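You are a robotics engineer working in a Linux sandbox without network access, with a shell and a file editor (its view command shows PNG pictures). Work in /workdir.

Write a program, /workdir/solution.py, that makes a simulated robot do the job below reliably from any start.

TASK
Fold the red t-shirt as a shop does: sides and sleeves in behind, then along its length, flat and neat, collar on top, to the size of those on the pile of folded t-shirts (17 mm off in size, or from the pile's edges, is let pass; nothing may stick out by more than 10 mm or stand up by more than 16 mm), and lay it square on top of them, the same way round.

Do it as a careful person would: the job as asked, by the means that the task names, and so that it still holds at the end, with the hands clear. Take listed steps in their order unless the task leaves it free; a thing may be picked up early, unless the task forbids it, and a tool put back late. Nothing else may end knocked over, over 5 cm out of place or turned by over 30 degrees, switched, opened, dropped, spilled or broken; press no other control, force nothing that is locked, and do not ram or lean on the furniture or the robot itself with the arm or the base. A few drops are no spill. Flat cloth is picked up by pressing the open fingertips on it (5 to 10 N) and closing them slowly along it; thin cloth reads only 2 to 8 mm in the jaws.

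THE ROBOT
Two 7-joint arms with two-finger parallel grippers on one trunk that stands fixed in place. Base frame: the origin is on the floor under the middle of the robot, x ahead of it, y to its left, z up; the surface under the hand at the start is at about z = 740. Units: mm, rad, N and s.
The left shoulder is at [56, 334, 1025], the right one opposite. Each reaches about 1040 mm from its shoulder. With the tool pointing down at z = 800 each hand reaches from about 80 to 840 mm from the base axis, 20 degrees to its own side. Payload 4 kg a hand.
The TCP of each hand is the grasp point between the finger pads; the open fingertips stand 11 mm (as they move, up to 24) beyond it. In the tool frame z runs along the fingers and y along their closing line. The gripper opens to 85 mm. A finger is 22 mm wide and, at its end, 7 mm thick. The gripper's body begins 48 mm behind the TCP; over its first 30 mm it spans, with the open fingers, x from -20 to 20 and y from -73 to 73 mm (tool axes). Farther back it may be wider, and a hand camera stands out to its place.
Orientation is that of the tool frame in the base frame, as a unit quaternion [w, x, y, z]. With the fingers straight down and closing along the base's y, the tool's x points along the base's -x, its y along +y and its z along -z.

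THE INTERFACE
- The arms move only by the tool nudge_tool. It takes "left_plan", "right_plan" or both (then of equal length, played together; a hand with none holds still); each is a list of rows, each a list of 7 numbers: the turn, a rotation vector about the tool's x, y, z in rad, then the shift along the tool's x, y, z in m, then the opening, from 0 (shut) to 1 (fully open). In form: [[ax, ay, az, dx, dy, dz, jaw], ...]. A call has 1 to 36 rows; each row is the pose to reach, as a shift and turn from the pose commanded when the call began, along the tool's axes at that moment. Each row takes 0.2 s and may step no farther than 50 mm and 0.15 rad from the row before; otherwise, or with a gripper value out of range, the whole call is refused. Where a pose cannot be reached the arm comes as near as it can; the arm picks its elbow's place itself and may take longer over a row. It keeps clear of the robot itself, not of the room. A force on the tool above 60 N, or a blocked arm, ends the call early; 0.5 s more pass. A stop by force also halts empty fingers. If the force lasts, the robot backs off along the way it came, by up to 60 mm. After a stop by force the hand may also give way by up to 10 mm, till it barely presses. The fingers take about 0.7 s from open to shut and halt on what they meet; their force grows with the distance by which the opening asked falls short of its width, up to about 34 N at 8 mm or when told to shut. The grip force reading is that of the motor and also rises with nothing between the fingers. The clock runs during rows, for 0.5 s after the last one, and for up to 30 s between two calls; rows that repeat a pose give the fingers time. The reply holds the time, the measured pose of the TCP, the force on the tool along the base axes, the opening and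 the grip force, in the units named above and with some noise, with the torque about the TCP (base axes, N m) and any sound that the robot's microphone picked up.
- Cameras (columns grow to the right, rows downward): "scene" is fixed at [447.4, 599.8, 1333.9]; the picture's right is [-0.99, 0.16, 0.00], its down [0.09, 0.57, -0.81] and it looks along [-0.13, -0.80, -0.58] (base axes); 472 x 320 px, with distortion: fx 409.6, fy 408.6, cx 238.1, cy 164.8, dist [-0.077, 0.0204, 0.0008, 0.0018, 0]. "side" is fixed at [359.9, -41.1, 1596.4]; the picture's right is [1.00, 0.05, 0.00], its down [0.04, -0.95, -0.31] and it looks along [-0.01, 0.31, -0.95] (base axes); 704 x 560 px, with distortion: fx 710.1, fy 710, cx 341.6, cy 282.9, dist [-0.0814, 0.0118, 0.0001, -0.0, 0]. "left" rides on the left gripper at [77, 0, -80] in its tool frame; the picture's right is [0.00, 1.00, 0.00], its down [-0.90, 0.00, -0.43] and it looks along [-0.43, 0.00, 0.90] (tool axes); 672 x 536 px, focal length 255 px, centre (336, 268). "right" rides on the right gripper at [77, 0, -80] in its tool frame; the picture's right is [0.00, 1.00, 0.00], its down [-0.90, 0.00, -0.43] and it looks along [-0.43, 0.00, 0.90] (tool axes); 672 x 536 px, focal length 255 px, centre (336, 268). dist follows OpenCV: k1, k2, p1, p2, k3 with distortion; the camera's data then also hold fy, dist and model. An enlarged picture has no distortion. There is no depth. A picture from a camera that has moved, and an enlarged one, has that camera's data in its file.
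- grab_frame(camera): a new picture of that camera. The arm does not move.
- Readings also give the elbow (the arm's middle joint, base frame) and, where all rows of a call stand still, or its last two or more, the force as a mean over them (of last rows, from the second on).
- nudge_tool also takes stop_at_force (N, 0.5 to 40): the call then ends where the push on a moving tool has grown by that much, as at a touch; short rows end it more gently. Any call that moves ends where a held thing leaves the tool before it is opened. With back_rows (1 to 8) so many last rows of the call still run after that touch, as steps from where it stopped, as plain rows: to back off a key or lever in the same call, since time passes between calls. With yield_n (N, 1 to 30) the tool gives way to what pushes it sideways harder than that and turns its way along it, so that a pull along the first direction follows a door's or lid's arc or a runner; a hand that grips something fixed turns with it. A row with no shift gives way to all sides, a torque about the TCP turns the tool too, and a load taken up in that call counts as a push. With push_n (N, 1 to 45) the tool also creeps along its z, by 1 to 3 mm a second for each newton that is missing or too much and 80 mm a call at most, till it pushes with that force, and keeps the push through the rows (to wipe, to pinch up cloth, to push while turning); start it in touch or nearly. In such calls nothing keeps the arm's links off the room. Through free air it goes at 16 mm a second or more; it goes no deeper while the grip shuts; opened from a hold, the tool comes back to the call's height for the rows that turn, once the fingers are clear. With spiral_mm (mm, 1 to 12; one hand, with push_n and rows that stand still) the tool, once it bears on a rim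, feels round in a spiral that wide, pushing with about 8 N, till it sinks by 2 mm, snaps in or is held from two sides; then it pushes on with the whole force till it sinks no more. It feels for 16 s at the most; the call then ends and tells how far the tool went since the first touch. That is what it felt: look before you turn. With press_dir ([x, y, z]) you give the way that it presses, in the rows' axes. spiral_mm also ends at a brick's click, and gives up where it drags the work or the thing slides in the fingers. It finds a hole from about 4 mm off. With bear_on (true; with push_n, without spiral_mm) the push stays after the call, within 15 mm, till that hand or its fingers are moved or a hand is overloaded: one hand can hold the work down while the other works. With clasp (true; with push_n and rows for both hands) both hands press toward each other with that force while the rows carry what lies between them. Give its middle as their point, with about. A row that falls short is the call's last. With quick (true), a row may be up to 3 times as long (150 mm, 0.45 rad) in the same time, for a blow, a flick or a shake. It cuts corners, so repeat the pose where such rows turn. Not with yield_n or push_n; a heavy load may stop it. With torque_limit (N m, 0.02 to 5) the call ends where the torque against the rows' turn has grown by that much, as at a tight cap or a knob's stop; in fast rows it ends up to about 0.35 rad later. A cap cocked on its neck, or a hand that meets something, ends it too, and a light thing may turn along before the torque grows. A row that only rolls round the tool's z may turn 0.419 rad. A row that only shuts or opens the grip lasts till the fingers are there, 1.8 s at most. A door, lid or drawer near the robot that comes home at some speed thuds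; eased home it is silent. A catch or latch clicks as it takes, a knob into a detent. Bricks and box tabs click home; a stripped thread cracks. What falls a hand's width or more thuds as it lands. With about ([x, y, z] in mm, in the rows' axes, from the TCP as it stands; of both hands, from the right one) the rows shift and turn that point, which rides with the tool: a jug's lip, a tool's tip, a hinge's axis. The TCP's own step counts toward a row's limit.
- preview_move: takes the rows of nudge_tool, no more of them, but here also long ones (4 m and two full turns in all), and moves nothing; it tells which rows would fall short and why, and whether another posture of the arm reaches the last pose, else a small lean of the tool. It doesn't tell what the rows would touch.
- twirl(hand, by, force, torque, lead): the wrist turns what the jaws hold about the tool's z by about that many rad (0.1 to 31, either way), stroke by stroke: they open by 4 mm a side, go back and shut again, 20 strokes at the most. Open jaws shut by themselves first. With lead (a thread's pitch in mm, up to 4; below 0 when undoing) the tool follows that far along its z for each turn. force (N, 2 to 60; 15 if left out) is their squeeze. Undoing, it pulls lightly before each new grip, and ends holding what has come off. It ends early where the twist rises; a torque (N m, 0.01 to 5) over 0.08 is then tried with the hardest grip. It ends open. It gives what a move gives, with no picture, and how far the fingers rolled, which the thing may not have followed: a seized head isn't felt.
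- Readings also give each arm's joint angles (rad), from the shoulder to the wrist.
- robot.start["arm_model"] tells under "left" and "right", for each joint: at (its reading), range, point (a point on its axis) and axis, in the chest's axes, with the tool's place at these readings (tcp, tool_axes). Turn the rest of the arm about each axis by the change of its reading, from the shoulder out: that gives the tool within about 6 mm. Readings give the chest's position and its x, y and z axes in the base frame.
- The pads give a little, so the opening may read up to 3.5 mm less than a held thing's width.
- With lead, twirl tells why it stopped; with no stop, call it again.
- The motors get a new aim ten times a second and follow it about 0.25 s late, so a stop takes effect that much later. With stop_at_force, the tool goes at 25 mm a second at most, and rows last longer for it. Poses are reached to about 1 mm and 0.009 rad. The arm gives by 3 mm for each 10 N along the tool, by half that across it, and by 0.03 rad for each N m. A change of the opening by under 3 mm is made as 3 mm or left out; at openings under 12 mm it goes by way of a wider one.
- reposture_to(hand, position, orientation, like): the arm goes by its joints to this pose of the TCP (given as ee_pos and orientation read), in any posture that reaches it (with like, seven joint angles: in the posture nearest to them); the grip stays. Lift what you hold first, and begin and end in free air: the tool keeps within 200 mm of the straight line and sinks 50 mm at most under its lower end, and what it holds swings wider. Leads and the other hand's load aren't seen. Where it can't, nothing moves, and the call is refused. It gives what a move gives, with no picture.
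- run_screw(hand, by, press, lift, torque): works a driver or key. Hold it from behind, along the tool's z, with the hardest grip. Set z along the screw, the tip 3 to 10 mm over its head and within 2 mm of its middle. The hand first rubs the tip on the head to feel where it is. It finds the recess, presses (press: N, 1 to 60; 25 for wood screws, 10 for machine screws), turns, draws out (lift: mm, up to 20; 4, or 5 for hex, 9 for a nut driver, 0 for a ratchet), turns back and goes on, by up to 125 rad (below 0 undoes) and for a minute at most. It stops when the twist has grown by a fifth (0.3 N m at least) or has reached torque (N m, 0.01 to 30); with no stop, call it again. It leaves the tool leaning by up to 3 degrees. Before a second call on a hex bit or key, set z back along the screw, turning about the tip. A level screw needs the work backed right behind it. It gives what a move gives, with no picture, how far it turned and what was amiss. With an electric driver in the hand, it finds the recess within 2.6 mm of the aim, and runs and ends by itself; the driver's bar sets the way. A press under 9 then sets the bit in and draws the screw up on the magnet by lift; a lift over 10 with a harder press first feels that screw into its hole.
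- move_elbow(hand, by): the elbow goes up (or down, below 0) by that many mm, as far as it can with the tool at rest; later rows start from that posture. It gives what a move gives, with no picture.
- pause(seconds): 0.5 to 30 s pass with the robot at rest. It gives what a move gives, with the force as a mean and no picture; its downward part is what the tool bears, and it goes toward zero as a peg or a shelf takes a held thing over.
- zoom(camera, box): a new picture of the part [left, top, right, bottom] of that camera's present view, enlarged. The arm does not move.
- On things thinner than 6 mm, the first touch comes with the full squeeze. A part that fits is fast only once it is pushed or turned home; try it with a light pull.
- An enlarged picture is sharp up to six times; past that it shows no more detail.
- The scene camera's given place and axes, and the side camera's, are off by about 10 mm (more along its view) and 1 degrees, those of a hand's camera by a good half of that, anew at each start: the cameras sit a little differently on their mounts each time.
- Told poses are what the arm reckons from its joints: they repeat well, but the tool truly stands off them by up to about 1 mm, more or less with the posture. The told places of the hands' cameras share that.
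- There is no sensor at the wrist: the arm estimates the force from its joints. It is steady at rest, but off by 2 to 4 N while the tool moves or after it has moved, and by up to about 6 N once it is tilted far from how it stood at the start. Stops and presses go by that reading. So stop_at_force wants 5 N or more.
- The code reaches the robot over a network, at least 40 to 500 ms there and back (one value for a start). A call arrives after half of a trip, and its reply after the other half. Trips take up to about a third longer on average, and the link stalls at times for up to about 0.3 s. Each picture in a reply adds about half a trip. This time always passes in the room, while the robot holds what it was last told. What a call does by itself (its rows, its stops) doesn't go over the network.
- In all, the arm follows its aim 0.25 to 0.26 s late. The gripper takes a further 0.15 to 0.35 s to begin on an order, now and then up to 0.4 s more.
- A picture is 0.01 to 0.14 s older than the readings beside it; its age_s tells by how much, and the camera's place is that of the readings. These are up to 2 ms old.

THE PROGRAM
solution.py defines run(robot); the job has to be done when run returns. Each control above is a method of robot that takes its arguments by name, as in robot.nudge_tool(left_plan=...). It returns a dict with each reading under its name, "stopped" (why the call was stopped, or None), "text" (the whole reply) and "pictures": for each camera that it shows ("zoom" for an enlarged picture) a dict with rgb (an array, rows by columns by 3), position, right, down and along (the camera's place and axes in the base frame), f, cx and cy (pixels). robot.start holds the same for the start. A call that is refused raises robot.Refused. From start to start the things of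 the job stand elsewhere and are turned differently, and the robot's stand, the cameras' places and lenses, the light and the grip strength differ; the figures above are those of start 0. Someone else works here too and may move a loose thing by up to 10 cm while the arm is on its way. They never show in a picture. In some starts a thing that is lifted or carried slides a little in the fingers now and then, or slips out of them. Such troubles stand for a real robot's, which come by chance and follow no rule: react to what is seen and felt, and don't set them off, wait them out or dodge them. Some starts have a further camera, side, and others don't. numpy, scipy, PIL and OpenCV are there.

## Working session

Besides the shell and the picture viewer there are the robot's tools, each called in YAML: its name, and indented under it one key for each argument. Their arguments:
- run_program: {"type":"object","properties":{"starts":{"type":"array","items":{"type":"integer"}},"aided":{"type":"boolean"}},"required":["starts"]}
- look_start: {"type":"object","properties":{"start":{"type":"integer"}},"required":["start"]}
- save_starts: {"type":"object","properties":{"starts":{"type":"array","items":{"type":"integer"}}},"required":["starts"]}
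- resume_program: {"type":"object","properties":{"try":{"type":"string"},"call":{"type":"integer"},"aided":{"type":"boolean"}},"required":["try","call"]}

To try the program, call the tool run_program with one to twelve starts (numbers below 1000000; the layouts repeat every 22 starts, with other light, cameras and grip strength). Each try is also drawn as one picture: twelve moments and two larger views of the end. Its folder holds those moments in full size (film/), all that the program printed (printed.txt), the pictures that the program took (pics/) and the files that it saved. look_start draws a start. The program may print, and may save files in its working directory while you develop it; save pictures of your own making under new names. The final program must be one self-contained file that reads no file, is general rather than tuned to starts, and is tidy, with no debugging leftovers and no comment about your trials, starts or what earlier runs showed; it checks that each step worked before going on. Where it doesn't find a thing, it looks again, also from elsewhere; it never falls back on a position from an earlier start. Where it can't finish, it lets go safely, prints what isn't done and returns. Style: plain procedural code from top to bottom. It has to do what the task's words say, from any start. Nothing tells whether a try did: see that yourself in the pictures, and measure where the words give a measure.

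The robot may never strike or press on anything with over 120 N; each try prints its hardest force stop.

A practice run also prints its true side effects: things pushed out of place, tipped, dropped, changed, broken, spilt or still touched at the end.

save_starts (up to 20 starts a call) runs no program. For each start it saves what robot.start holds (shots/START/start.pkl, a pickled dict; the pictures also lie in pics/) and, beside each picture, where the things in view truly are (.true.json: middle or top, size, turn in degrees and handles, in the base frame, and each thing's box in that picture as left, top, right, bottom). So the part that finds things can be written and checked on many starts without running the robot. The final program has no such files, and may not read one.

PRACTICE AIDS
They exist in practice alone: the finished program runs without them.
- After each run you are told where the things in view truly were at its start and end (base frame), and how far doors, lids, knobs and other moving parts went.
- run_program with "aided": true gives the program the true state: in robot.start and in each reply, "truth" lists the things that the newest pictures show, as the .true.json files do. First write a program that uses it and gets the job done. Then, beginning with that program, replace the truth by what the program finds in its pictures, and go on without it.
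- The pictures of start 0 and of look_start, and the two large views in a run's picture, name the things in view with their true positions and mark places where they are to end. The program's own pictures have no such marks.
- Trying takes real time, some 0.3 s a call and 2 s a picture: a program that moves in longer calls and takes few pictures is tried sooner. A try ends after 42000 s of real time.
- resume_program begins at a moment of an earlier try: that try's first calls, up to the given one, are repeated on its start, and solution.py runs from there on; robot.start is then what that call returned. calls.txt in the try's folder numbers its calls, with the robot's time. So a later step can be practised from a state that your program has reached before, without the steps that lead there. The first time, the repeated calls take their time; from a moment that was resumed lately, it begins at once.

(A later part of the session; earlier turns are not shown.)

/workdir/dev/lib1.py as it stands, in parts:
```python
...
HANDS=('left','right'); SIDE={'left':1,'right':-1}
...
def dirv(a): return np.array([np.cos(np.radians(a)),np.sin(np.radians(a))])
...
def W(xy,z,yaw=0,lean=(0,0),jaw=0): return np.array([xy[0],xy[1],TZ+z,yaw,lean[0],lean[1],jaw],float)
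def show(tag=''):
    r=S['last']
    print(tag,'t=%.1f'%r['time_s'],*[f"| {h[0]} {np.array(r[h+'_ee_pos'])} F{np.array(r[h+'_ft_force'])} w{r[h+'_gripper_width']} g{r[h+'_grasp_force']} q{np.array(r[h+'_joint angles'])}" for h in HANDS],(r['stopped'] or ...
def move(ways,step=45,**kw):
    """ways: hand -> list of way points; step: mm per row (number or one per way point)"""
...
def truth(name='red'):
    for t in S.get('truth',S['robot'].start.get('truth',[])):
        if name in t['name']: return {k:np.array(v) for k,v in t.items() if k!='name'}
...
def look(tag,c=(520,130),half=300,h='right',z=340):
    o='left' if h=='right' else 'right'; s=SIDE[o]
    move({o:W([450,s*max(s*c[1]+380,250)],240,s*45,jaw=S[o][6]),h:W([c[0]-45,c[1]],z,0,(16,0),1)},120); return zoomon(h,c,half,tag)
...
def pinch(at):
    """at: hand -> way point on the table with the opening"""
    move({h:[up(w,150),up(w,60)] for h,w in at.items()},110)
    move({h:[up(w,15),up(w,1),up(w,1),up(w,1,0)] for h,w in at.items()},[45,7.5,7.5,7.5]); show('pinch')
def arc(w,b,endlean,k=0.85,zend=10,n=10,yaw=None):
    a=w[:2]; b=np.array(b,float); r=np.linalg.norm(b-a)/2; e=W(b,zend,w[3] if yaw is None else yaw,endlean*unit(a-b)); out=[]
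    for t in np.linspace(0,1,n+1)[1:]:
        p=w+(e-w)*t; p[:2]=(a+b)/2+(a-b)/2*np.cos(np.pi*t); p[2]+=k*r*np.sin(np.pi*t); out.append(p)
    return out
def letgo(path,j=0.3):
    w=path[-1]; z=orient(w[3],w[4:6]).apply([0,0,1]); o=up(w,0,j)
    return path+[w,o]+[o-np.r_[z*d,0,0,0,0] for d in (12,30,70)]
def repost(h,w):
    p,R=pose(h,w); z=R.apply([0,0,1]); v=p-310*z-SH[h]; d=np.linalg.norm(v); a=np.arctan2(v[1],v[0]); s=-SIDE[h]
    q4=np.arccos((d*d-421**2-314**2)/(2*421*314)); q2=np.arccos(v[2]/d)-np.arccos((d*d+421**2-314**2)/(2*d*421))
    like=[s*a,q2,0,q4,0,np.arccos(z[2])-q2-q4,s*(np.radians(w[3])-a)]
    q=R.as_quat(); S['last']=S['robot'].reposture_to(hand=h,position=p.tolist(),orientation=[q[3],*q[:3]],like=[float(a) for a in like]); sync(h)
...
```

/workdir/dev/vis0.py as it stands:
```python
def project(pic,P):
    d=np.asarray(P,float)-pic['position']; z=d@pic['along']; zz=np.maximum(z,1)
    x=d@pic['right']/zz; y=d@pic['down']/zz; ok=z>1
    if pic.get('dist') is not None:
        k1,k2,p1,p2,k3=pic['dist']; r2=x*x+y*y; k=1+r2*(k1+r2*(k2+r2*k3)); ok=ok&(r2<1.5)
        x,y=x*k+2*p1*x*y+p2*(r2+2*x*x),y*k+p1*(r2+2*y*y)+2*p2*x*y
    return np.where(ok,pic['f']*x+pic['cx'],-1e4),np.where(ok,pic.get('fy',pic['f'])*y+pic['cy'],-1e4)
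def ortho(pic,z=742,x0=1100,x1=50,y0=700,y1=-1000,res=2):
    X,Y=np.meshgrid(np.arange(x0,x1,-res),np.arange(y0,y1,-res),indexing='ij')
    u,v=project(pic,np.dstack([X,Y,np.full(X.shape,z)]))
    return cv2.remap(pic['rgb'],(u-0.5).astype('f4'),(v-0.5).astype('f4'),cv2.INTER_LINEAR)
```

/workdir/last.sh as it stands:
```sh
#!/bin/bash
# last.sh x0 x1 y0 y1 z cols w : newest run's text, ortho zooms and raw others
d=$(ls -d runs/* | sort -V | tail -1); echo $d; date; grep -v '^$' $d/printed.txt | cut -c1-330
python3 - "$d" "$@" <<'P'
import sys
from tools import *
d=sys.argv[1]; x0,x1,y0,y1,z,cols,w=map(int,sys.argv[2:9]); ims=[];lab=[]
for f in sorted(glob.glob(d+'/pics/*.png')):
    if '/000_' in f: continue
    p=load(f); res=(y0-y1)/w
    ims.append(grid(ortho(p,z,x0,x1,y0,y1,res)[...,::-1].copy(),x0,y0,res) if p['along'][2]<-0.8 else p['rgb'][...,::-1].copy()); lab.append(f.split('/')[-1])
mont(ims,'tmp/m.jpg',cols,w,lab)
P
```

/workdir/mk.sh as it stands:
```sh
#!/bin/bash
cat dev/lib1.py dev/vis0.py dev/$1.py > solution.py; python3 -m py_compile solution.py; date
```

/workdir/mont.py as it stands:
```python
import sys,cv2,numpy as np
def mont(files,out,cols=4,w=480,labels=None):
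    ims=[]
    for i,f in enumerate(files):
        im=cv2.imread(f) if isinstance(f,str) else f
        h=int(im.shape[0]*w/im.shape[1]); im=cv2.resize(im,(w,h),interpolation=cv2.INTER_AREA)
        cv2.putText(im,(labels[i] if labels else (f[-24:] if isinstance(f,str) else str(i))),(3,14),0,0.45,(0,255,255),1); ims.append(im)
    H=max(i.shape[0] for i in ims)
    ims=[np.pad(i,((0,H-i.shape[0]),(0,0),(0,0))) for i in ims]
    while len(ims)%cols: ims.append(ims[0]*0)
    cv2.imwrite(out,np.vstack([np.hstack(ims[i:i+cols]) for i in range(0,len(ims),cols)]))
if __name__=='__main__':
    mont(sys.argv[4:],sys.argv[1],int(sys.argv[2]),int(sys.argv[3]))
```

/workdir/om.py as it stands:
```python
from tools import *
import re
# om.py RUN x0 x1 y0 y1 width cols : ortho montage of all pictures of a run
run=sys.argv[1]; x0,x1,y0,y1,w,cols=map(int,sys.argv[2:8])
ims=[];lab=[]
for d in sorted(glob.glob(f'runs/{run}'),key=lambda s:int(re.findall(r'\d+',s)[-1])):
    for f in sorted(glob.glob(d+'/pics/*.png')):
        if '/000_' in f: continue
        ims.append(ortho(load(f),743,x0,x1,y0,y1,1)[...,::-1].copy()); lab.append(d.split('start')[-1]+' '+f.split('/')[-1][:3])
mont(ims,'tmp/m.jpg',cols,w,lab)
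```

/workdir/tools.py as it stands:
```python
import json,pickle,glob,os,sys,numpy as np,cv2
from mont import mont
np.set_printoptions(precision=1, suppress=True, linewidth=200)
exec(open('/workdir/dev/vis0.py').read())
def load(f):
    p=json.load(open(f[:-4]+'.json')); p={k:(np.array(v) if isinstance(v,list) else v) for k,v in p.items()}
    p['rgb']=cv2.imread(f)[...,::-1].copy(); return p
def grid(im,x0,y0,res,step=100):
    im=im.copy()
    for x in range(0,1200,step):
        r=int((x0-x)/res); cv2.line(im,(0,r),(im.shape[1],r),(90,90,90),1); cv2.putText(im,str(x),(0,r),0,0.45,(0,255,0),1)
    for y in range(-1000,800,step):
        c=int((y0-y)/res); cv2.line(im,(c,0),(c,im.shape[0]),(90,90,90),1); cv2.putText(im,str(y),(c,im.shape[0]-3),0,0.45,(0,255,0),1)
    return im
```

View /workdir/tmp/m.jpg

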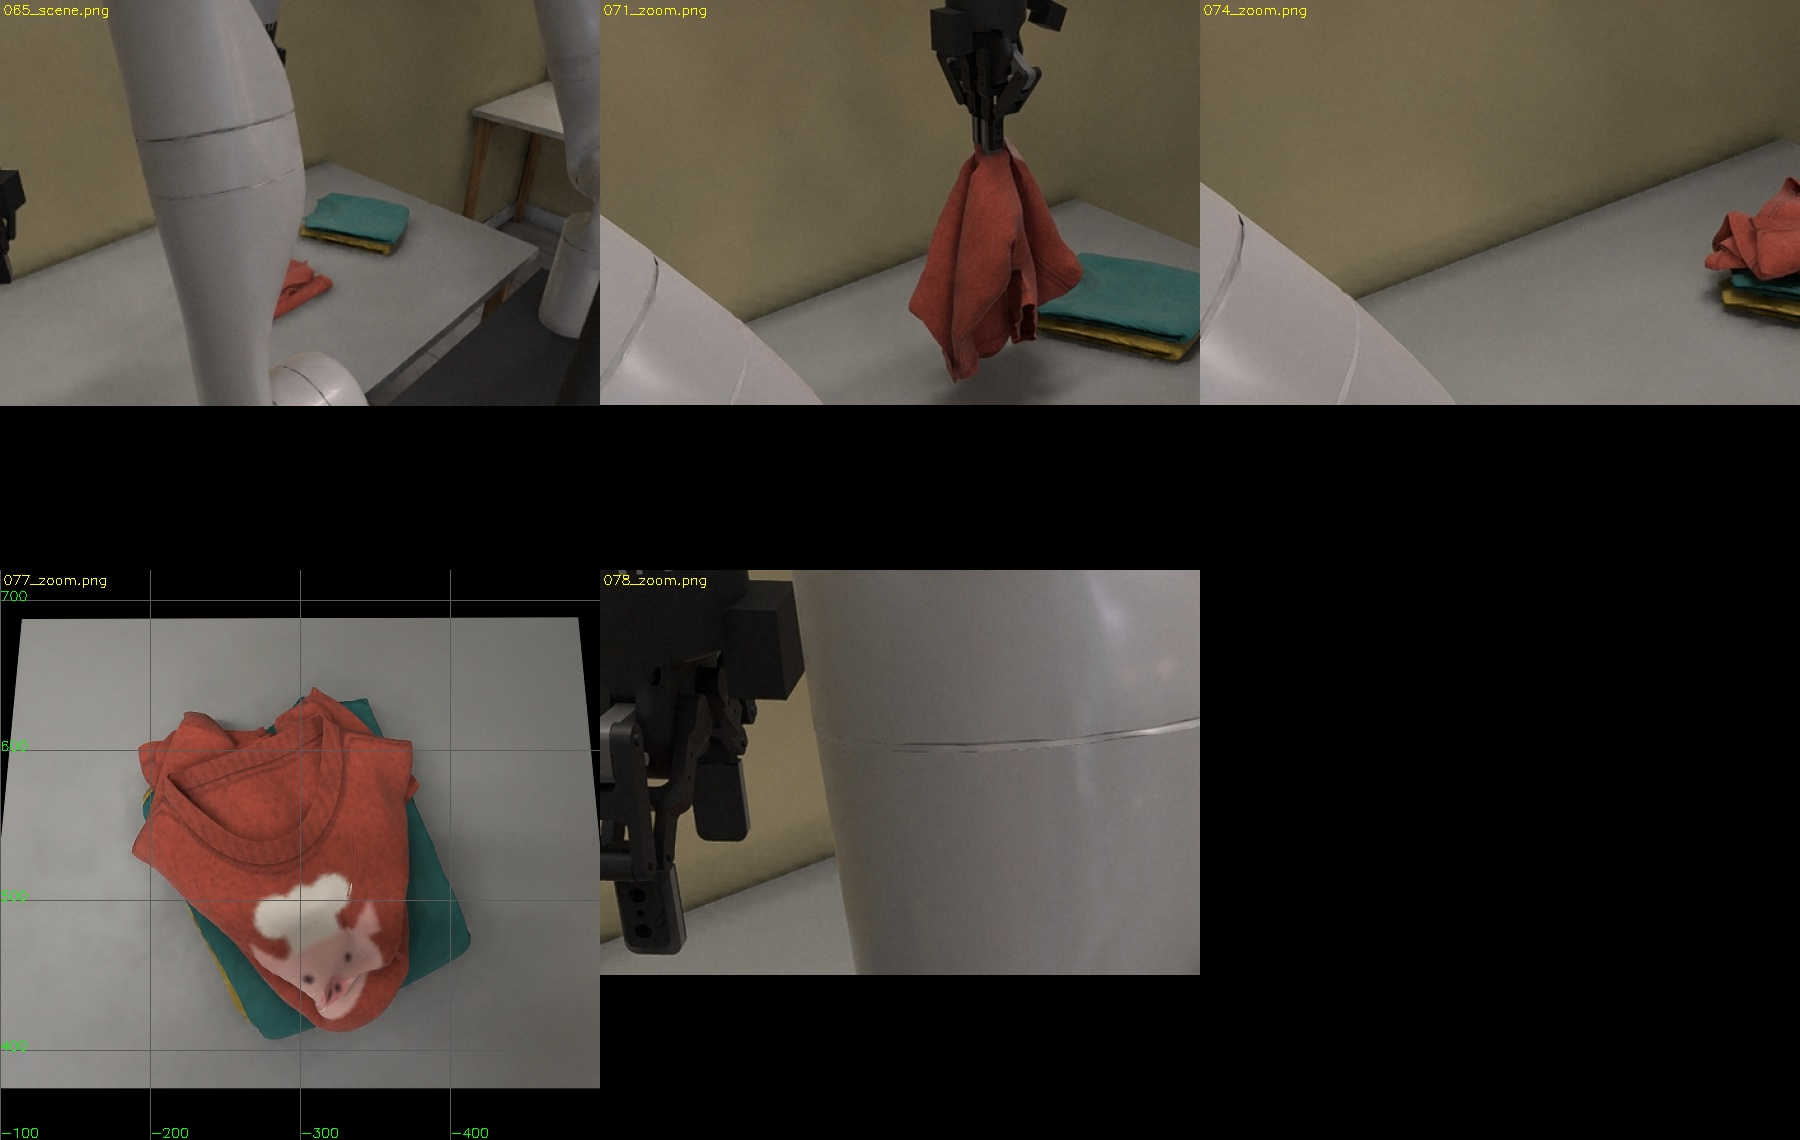

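```bash
cd /workdir && cat >> dev/lib1.py <<'E'
def szoom(p,half=170):
    u,v=project(S['scene'],np.array(p,float)); r=half*410/np.linalg.norm(np.array(p)-S['scene']['position'])
    S['robot'].zoom(camera='scene',box=[int(max(0,u-r*1.3)),int(max(0,v-r)),int(min(472,u+r*1.3)),int(min(320,v+r))])
def pair(c,z,a,half,fwd=0,vee=8,jaw=0,turn=90):
    d=dirv(a); l=dirv(a+90)
    return {h:W(np.array(c)+SIDE[h]*half*l,z,a+turn,fwd*d-SIDE[h]*(vee[h] if isinstance(vee,dict) else vee)*l,jaw) for h in HANDS}
def both(lst): return {h:[p[h] for p in lst] for h in HANDS}
E
python3 - <<'E'
import json
p=json.load(open('/workdir/shots/44/pics/000_scene.json'))
open('/workdir/dev/lib1.py','a').write("S['scene']={k:(np.array(v) if isinstance(v,list) else v) for k,v in %r.items()}\n"%p)
E
cat > dev/e11.py <<'E'
def main(robot):
    move(pair((520,92),200,-60,130,jaw=.5),120)
    V={'left':20,'right':0}
    pinch(pair((518,92),2,-90,85,0,V,jaw=.5))
    c=np.array([531,-301.]); d=dirv(25); e=c-d*(114-15)
    move(both([pair((518,60),100,-90,85,0,V),pair((518,-20),200,-90,85,0,V),pair((518,-60),270,-90,85,0,V)]),35); show('up')
    szoom([518,-60,900])
    move(both([pair(e+d*s,z,25,85,f,V) for s,z,f in [(250,290,0),(250,290,0),(250,235,0),(200,215,0),(90,140,10),(20,75,25),(0,52,30)]]),35); show('laid')
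    szoom([*c,800])
    move({h:letgo([S[h]],.45) for h in HANDS})
    move({'left':W((450,100),240,45,jaw=.4)},120);szoom([*c,800])
    look('pile',c,180,z=300)
E
./mk.sh e11
```

```text
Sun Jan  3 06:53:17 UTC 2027
```

resume_program:
  try: "016_start44"
  call: 42
  aided: true

```text
start 44: the program ran to its end; ended at 175 s after 12 calls; force stops 0; side effects: none; picture: runs/018_start44/film.png
truly, at the start (base frame, mm): red t-shirt middle [438.0, 69.0, 762.0], its own corners (two of the hem, then the upper outer ends) [[389.0, 51.0, 745.0], [405.0, 64.0, 742.0], [487.0, 21.0, 741.0], [338.0, 127.0, 741.0]], the middle of its top edge [475.0, 123.0, 742.0], 23% lying open; folded teal t-shirt middle [531.0, -301.0, 771.0], turned -65.0 degrees; folded yellow t-shirt middle [538.0, -295.0, 750.0], turned -68.0 degrees
truly, at the end (base frame, mm): red t-shirt middle [515.0, -296.0, 791.0], its own corners (two of the hem, then the upper outer ends) [[599.0, -210.0, 790.0], [647.0, -320.0, 795.0], [577.0, -367.0, 792.0], [556.0, -259.0, 787.0]], the middle of its top edge [604.0, -243.0, 789.0], 34% lying open; folded teal t-shirt middle [531.0, -301.0, 771.0], turned -65.0 degrees; folded yellow t-shirt middle [538.0, -295.0, 750.0], turned -68.0 degrees
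```

```bash
cd /workdir && ./last.sh 720 340 -100 -500 800 3 600
```

```text
runs/018_start44
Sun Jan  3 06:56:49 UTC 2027
Sun Jan  3 06:53:24 2027
pinch t=153.0 | l [612.   90.2 772.3] F[ 0.5 -3.2 16.6] w7.3 g17.4 q[ 0.3  1.3 -0.3  0.6  0.1  1.6 -0.4] | r [433.8  91.7 771. ] F[ 0.7 -0.4  8.8] w7.7 g11.5 q[ 1.1  0.9  0.5  1.4 -0.5  0.9 -0.5] 
up t=156.6 | l [ 604.1  -56.  1018.7] F[ 0.1  0.4 -0.1] w6.6 g16.5 q[ 0.4  0.9 -0.3  0.5  0.1  1.6 -0.6] | r [ 434.7  -58.2 1028.1] F[ 0.4  0.9 -1.5] w7.3 g10.6 q[ 1.   0.4  0.6  1.4 -0.2  1.4 -0.4] 
  NOTE ["left hand out of reach, approached as far as the arm can: row 30 (row 30: the arm would meet the robot's body; short by 22.0 mm and 0.052 rad)"]
laid t=164.1 | l [ 404.8 -257.6  828.7] F[-0.9  2.2 -0.8] w6.3 g15.2 q[ 1.7  1.   0.8  1.3 -0.3  0.6 -3.1] | r [ 467.4 -424.4  813.3] F[-0.2  0.5 -0.2] w6.6 g10.1 q[-1.1  0.7 -0.7  2.3 -0.5 -0.   3.1] 
  NOTE ["left hand out of reach, approached as far as the arm can: row 4 (row 4: the arm would meet the robot's body; short by 11.0 mm and 0.0 rad)"]
  truth pile {'centre': [515.0, -296.0, 791.0], 'corners': [[388.0, -242.0, 794.0], [476.0, -434.0, 792.0], [665.0, -353.0, 790.0], [576.0, -159.0, 779.0]], 'top_z': 817.0, 'own_corners': [[599.0, -210.0, 790.0], [647.0, -320.0, 795.0], [577.0, -367.0, 792.0], [556.0, -259.0, 787.0]], 'lies_open': 0.34, 'neck': [604.0, -243.0, 7
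```

View /workdir/tmp/m.jpg

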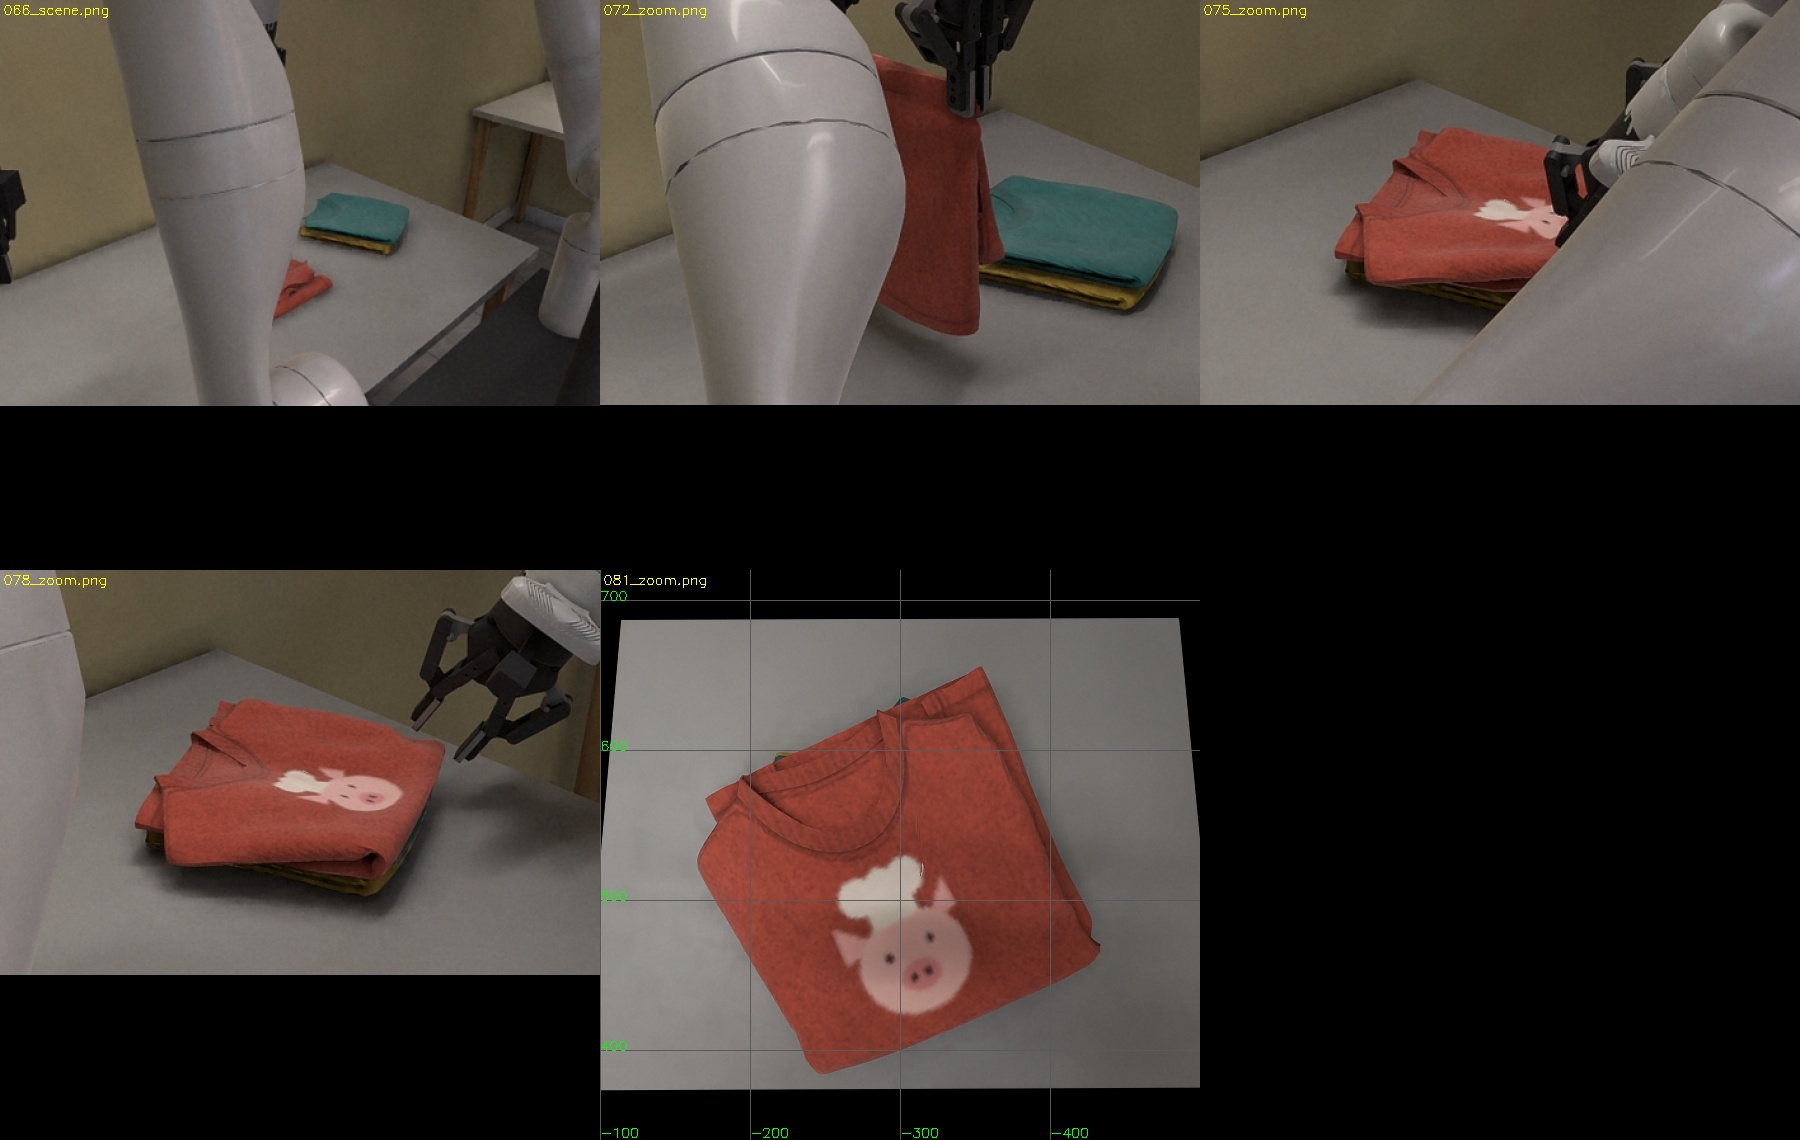

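```bash
cd /workdir && python3 om.py '008_*' 900 150 550 -200 250 8; python3 - <<'E'
import json,glob
for s in list(range(22))+[44,66,88]:
    d={}
    for f in glob.glob(f'/workdir/shots/{s}/pics/*.true.json'):
        for t in json.load(open(f))['things']: d[t['name']]=t
    print(s,[ (k[7:11],v['foot_top_z'],v['size']) for k,v in d.items() if 'folded' in k],[k for k in d if 'shirt' not in k],end='; ' if s%2==0 else '\n')
E
```

```text
0 [('teal', [761.0, 782.0], [189.0, 229.0, 21.0]), ('yell', [738.0, 762.0], [189.0, 229.0, 21.0])] []; 1 [('teal', [761.0, 782.0], [189.0, 229.0, 21.0]), ('yell', [738.0, 762.0], [189.0, 229.0, 21.0])] []
2 [('teal', [761.0, 782.0], [189.0, 229.0, 21.0]), ('yell', [738.0, 762.0], [189.0, 229.0, 21.0])] []; 3 [('teal', [761.0, 782.0], [189.0, 229.0, 21.0]), ('yell', [738.0, 762.0], [189.0, 229.0, 21.0])] []
4 [('teal', [761.0, 782.0], [189.0, 229.0, 21.0]), ('yell', [738.0, 762.0], [189.0, 229.0, 21.0])] []; 5 [('teal', [761.0, 782.0], [189.0, 229.0, 21.0]), ('yell', [738.0, 762.0], [189.0, 229.0, 21.0])] []
6 [('teal', [761.0, 782.0], [189.0, 229.0, 21.0]), ('yell', [738.0, 762.0], [189.0, 229.0, 21.0])] []; 7 [('teal', [761.0, 782.0], [189.0, 229.0, 21.0]), ('yell', [738.0, 762.0], [189.0, 229.0, 21.0])] []
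8 [('teal', [761.0, 782.0], [189.0, 229.0, 21.0]), ('yell', [738.0, 762.0], [189.0, 229.0, 21.0])] []; 9 [('teal', [761.0, 782.0], [189.0, 229.0, 21.0]), ('yell', [738.0, 762.0], [189.0, 229.0, 21.0])] []
10 [('teal', [761.0, 782.0], [189.0, 229.0, 21.0]), ('yell', [738.0, 762.0], [189.0, 229.0, 21.0])] []; 11 [('teal', [761.0, 782.0], [189.0, 229.0, 21.0]), ('yell', [738.0, 762.0], [189.0, 229.0, 21.0])] []
12 [('teal', [761.0, 782.0], [189.0, 229.0, 21.0]), ('yell', [738.0, 762.0], [189.0, 229.0, 21.0])] []; 13 [('teal', [761.0, 782.0], [189.0, 229.0, 21.0]), ('yell', [738.0, 762.0], [189.0, 229.0, 21.0])] []
14 [('teal', [761.0, 782.0], [189.0, 229.0, 21.0]), ('yell', [738.0, 762.0], [189.0, 229.0, 21.0])] []; 15 [('teal', [761.0, 782.0], [189.0, 229.0, 21.0]), ('yell', [738.0, 762.0], [189.0, 229.0, 21.0])] []
16 [('teal', [761.0, 782.0], [189.0, 229.0, 21.0]), ('yell', [738.0, 762.0], [189.0, 229.0, 21.0])] []; 17 [('teal', [761.0, 782.0], [189.0, 229.0, 21.0]), ('yell', [738.0, 762.0], [189.0, 229.0, 21.0])] []
18 [('teal', [761.0, 782.0], [189.0, 229.0, 21.0]), ('yell', [738.0, 762.0], [189.0, 229.0, 21.0])] []; 19 [('teal', [761.0, 782.0], [189.0, 229.0, 21.0]), ('yell', [738.0, 762.0], [189.0, 229.0, 21.0])] []
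20 [('teal', [761.0, 782.0], [189.0, 229.0, 21.0]), ('yell', [738.0, 762.0], [189.0, 229.0, 21.0])] []; 21 [('teal', [761.0, 782.0], [189.0, 229.0, 21.0]), ('yell', [738.0, 762.0], [189.0, 229.0, 21.0])] []
44 [('teal', [761.0, 782.0], [189.0, 229.0, 21.0]), ('yell', [738.0, 762.0], [189.0, 229.0, 21.0])] []; 66 [('teal', [761.0, 782.0], [189.0, 229.0, 21.0]), ('yell', [738.0, 762.0], [189.0, 229.0, 21.0])] []; 88 [('teal', [761.0, 782.0], [189.0, 229.0, 21.0]), ('yell', [738.0, 762.0], [189.0, 229.0, 21.0])] []; 
```

View /workdir/tmp/m.jpg

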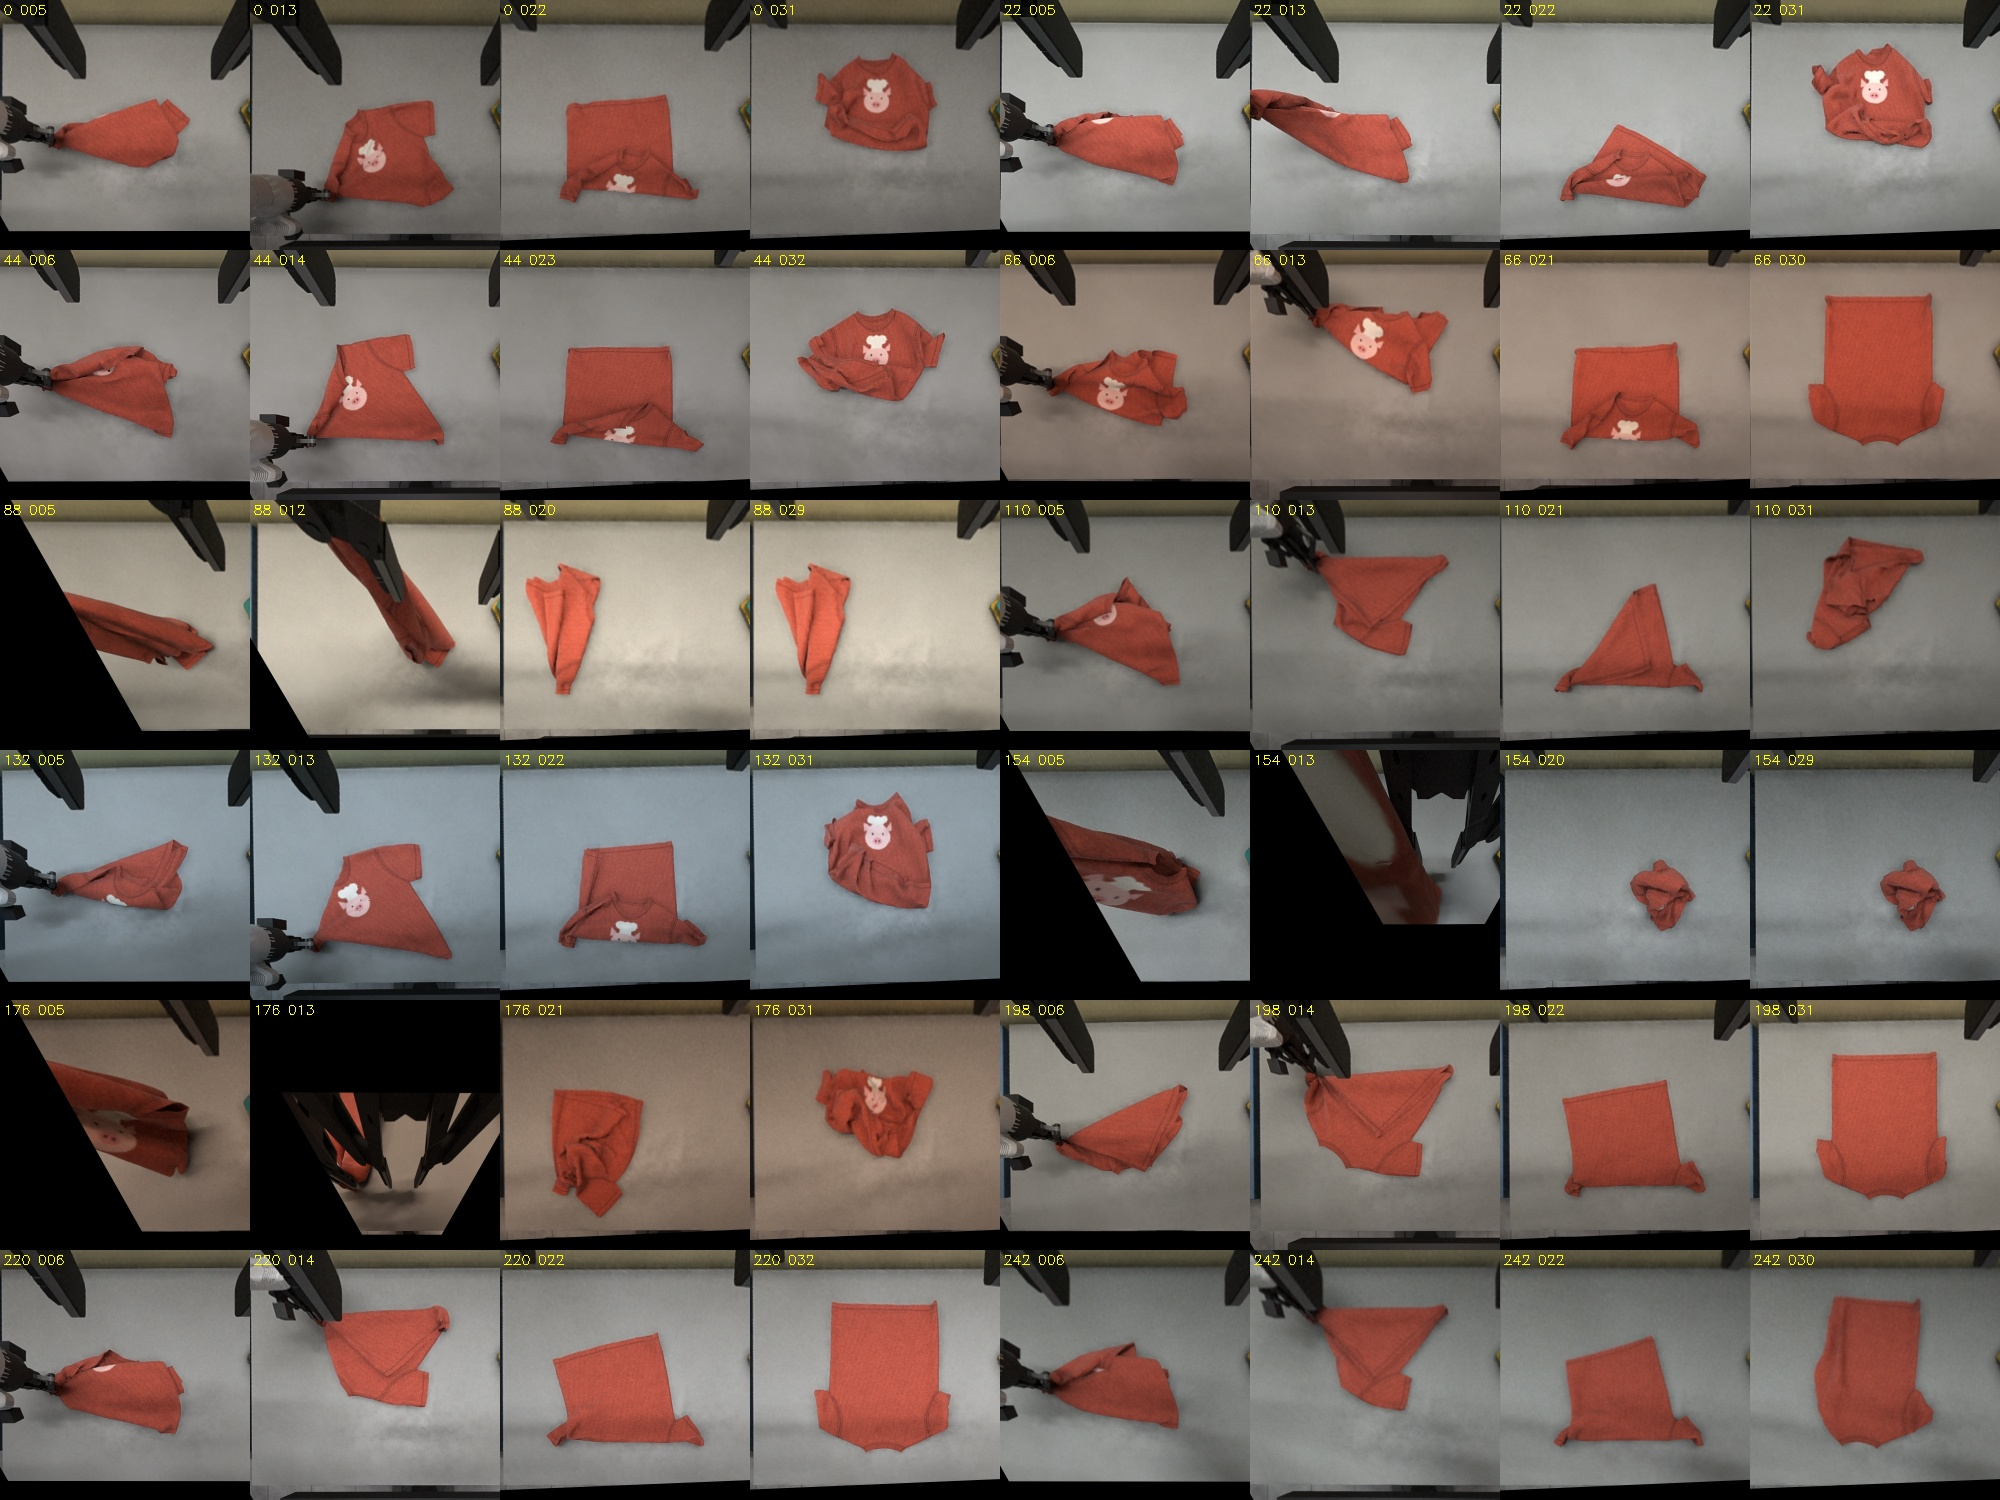

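```bash
cd /workdir && cat > dev/e10.py <<'E'
def main(robot):
    move({'right':W((450,-200),240,0,jaw=.35)},120)
    repost('left',W((600,100),200,0,jaw=.35))
    pinch({'left':W((600,-93),0,0,(-6,0),jaw=.4),'right':W((438,-98),0,0,(6,0),jaw=.4)})
    P={}
    for h in HANDS:
        P[h]=arc(S[h],S[h][:2]+[0,326],25,zend=20,k=0.7,n=14)
        for w in P[h]: w[4]=S[h][4]
        P[h]=letgo(P[h])
    move(P); show('len')
    look('len',(530,200),200)
    t=truth(); yc=np.sort(t['corners'][:,1])[:2].mean()+10
    move(pair((520,92),200,-60,130,jaw=.5),120)
    V={'left':8,'right':4}
    pinch(pair((519,yc),2,-90,85,0,V,jaw=.5))
    c=np.array([531,-301.]); d=dirv(25); e=c-d*(114-25)
    move(both([pair((519,yc+30),100,-90,85,0,V),pair((519,yc+80),200,-90,85,0,V),pair((519,yc+90),280,-90,85,0,V)]),35); show('up')
    move(both([pair(e+d*s,z,25,85,f,V) for s,z,f in [(240,290,0),(240,290,0),(240,245,0),(200,215,0),(90,140,5),(20,75,15),(0,52,20)]]),35); show('laid')
    move({h:letgo([S[h]],.45) for h in HANDS})
    move({'left':W((450,100),240,45,jaw=.4)},120);szoom([*c,800])
    look('pile',c,180,z=300)
E
./mk.sh e10
```

```text
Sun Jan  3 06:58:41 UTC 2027
```

resume_program:
  try: "015_start44"
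  call: 34
  aided: true

```text
start 44: the program ran to its end; ended at 166 s after 17 calls; force stops 0; side effects: none; picture: runs/019_start44/film.png
truly, at the start (base frame, mm): red t-shirt middle [438.0, 69.0, 762.0], its own corners (two of the hem, then the upper outer ends) [[389.0, 51.0, 745.0], [405.0, 64.0, 742.0], [487.0, 21.0, 741.0], [338.0, 127.0, 741.0]], the middle of its top edge [475.0, 123.0, 742.0], 23% lying open; folded teal t-shirt middle [531.0, -301.0, 771.0], turned -65.0 degrees; folded yellow t-shirt middle [538.0, -295.0, 750.0], turned -68.0 degrees
truly, at the end (base frame, mm): red t-shirt middle [525.0, -296.0, 792.0], its own corners (two of the hem, then the upper outer ends) [[544.0, -205.0, 789.0], [597.0, -349.0, 788.0], [614.0, -323.0, 784.0], [590.0, -259.0, 788.0]], the middle of its top edge [641.0, -245.0, 761.0], 34% lying open; folded teal t-shirt middle [531.0, -301.0, 771.0], turned -65.0 degrees; folded yellow t-shirt middle [538.0, -295.0, 750.0], turned -68.0 degrees
```

```bash
cd /workdir && cat > last2.sh <<'E'
#!/bin/bash
d=$(ls -d runs/* | sort -V | tail -1); echo $d; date; grep -v '^$' $d/printed.txt | cut -c1-330
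python3 mont.py tmp/m.jpg ${1:-3} ${2:-600} $(ls $d/pics/*.png | grep -v /000_ | tail -n +${3:-2})
E
chmod +x last2.sh; ./last2.sh
```

```text
runs/019_start44
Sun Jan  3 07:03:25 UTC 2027
Sun Jan  3 06:58:47 2027
pinch t=130.1 | l [603.8 -92.1 769.1] F[-0.6  1.   6.1] w4.9 g22.5 q[ 0.6  1.3 -0.   0.5 -0.1  1.4 -0.6] | r [437.4 -95.6 768.9] F[-0.7  1.   7.9] w3.8 g22.7 q[ 0.7  0.7  0.2  2.  -0.2  0.4 -0.4] 
len t=135.9 | l [608.2 271.7 838.7] F[1.5 0.6 0.8] w25.5 g0.0 q[-0.3  0.9 -0.2  1.3 -0.3  1.1  0.2] | r [423.2 259.8 841.2] F[-0.7  0.1 -1.2] w25.5 g0.0 q[ 1.2  1.2  0.4  0.5 -0.1  1.5 -1.1] 
  truth len {'centre': [524.0, 179.0, 751.0], 'corners': [[431.0, 288.0, 752.0], [429.0, 75.0, 754.0], [630.0, 83.0, 755.0], [634.0, 293.0, 747.0]], 'top_z': 780.0, 'own_corners': [[584.0, 259.0, 751.0], [445.0, 243.0, 766.0], [470.0, 242.0, 753.0], [510.0, 216.0, 752.0]], 'lies_open': 0.34, 'neck': [535.0, 307.0, 742.0]} real 7
pinch t=144.9 | l [609.6  88.6 773.1] F[0.9 0.9 6.8] w8.0 g22.7 q[ 0.3  1.1 -0.1  1.   0.   1.2 -0.4] | r [432.3  90.5 771.4] F[-2.3  2.2  5.2] w6.6 g23.0 q[ 1.2  0.9  0.5  1.5 -0.5  0.8 -0.5] 
up t=148.6 | l [ 607.1  179.7 1038.2] F[-0.4  0.9 -1.3] w7.3 g23.3 q[ 0.   0.9 -0.7  0.7  0.5  1.8 -0.5] | r [ 433.4  178.8 1038.5] F[-0.7  1.2 -0.2] w5.9 g22.7 q[ 1.1  0.9  0.6  0.6 -0.4  1.7 -0.8] 
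laid t=155.4 | l [ 406.4 -262.1  816. ] F[0.6 2.1 1.5] w6.6 g23.1 q[ 1.4  1.1  0.6  1.  -0.2  1.  -3.1] | r [ 477.8 -420.8  815.6] F[1.9 1.5 1.8] w5.9 g22.5 q[-0.6  0.6 -0.3  2.1 -0.5  0.3  2.9] 
  truth pile {'centre': [525.0, -296.0, 792.0], 'corners': [[393.0, -247.0, 785.0], [478.0, -428.0, 803.0], [673.0, -337.0, 779.0], [601.0, -155.0, 765.0]], 'top_z': 814.0, 'own_corners': [[544.0, -205.0, 789.0], [597.0, -349.0, 788.0], [614.0, -323.0, 784.0], [590.0, -259.0, 788.0]], 'lies_open': 0.34, 'neck': [641.0, -245.0, 7
```

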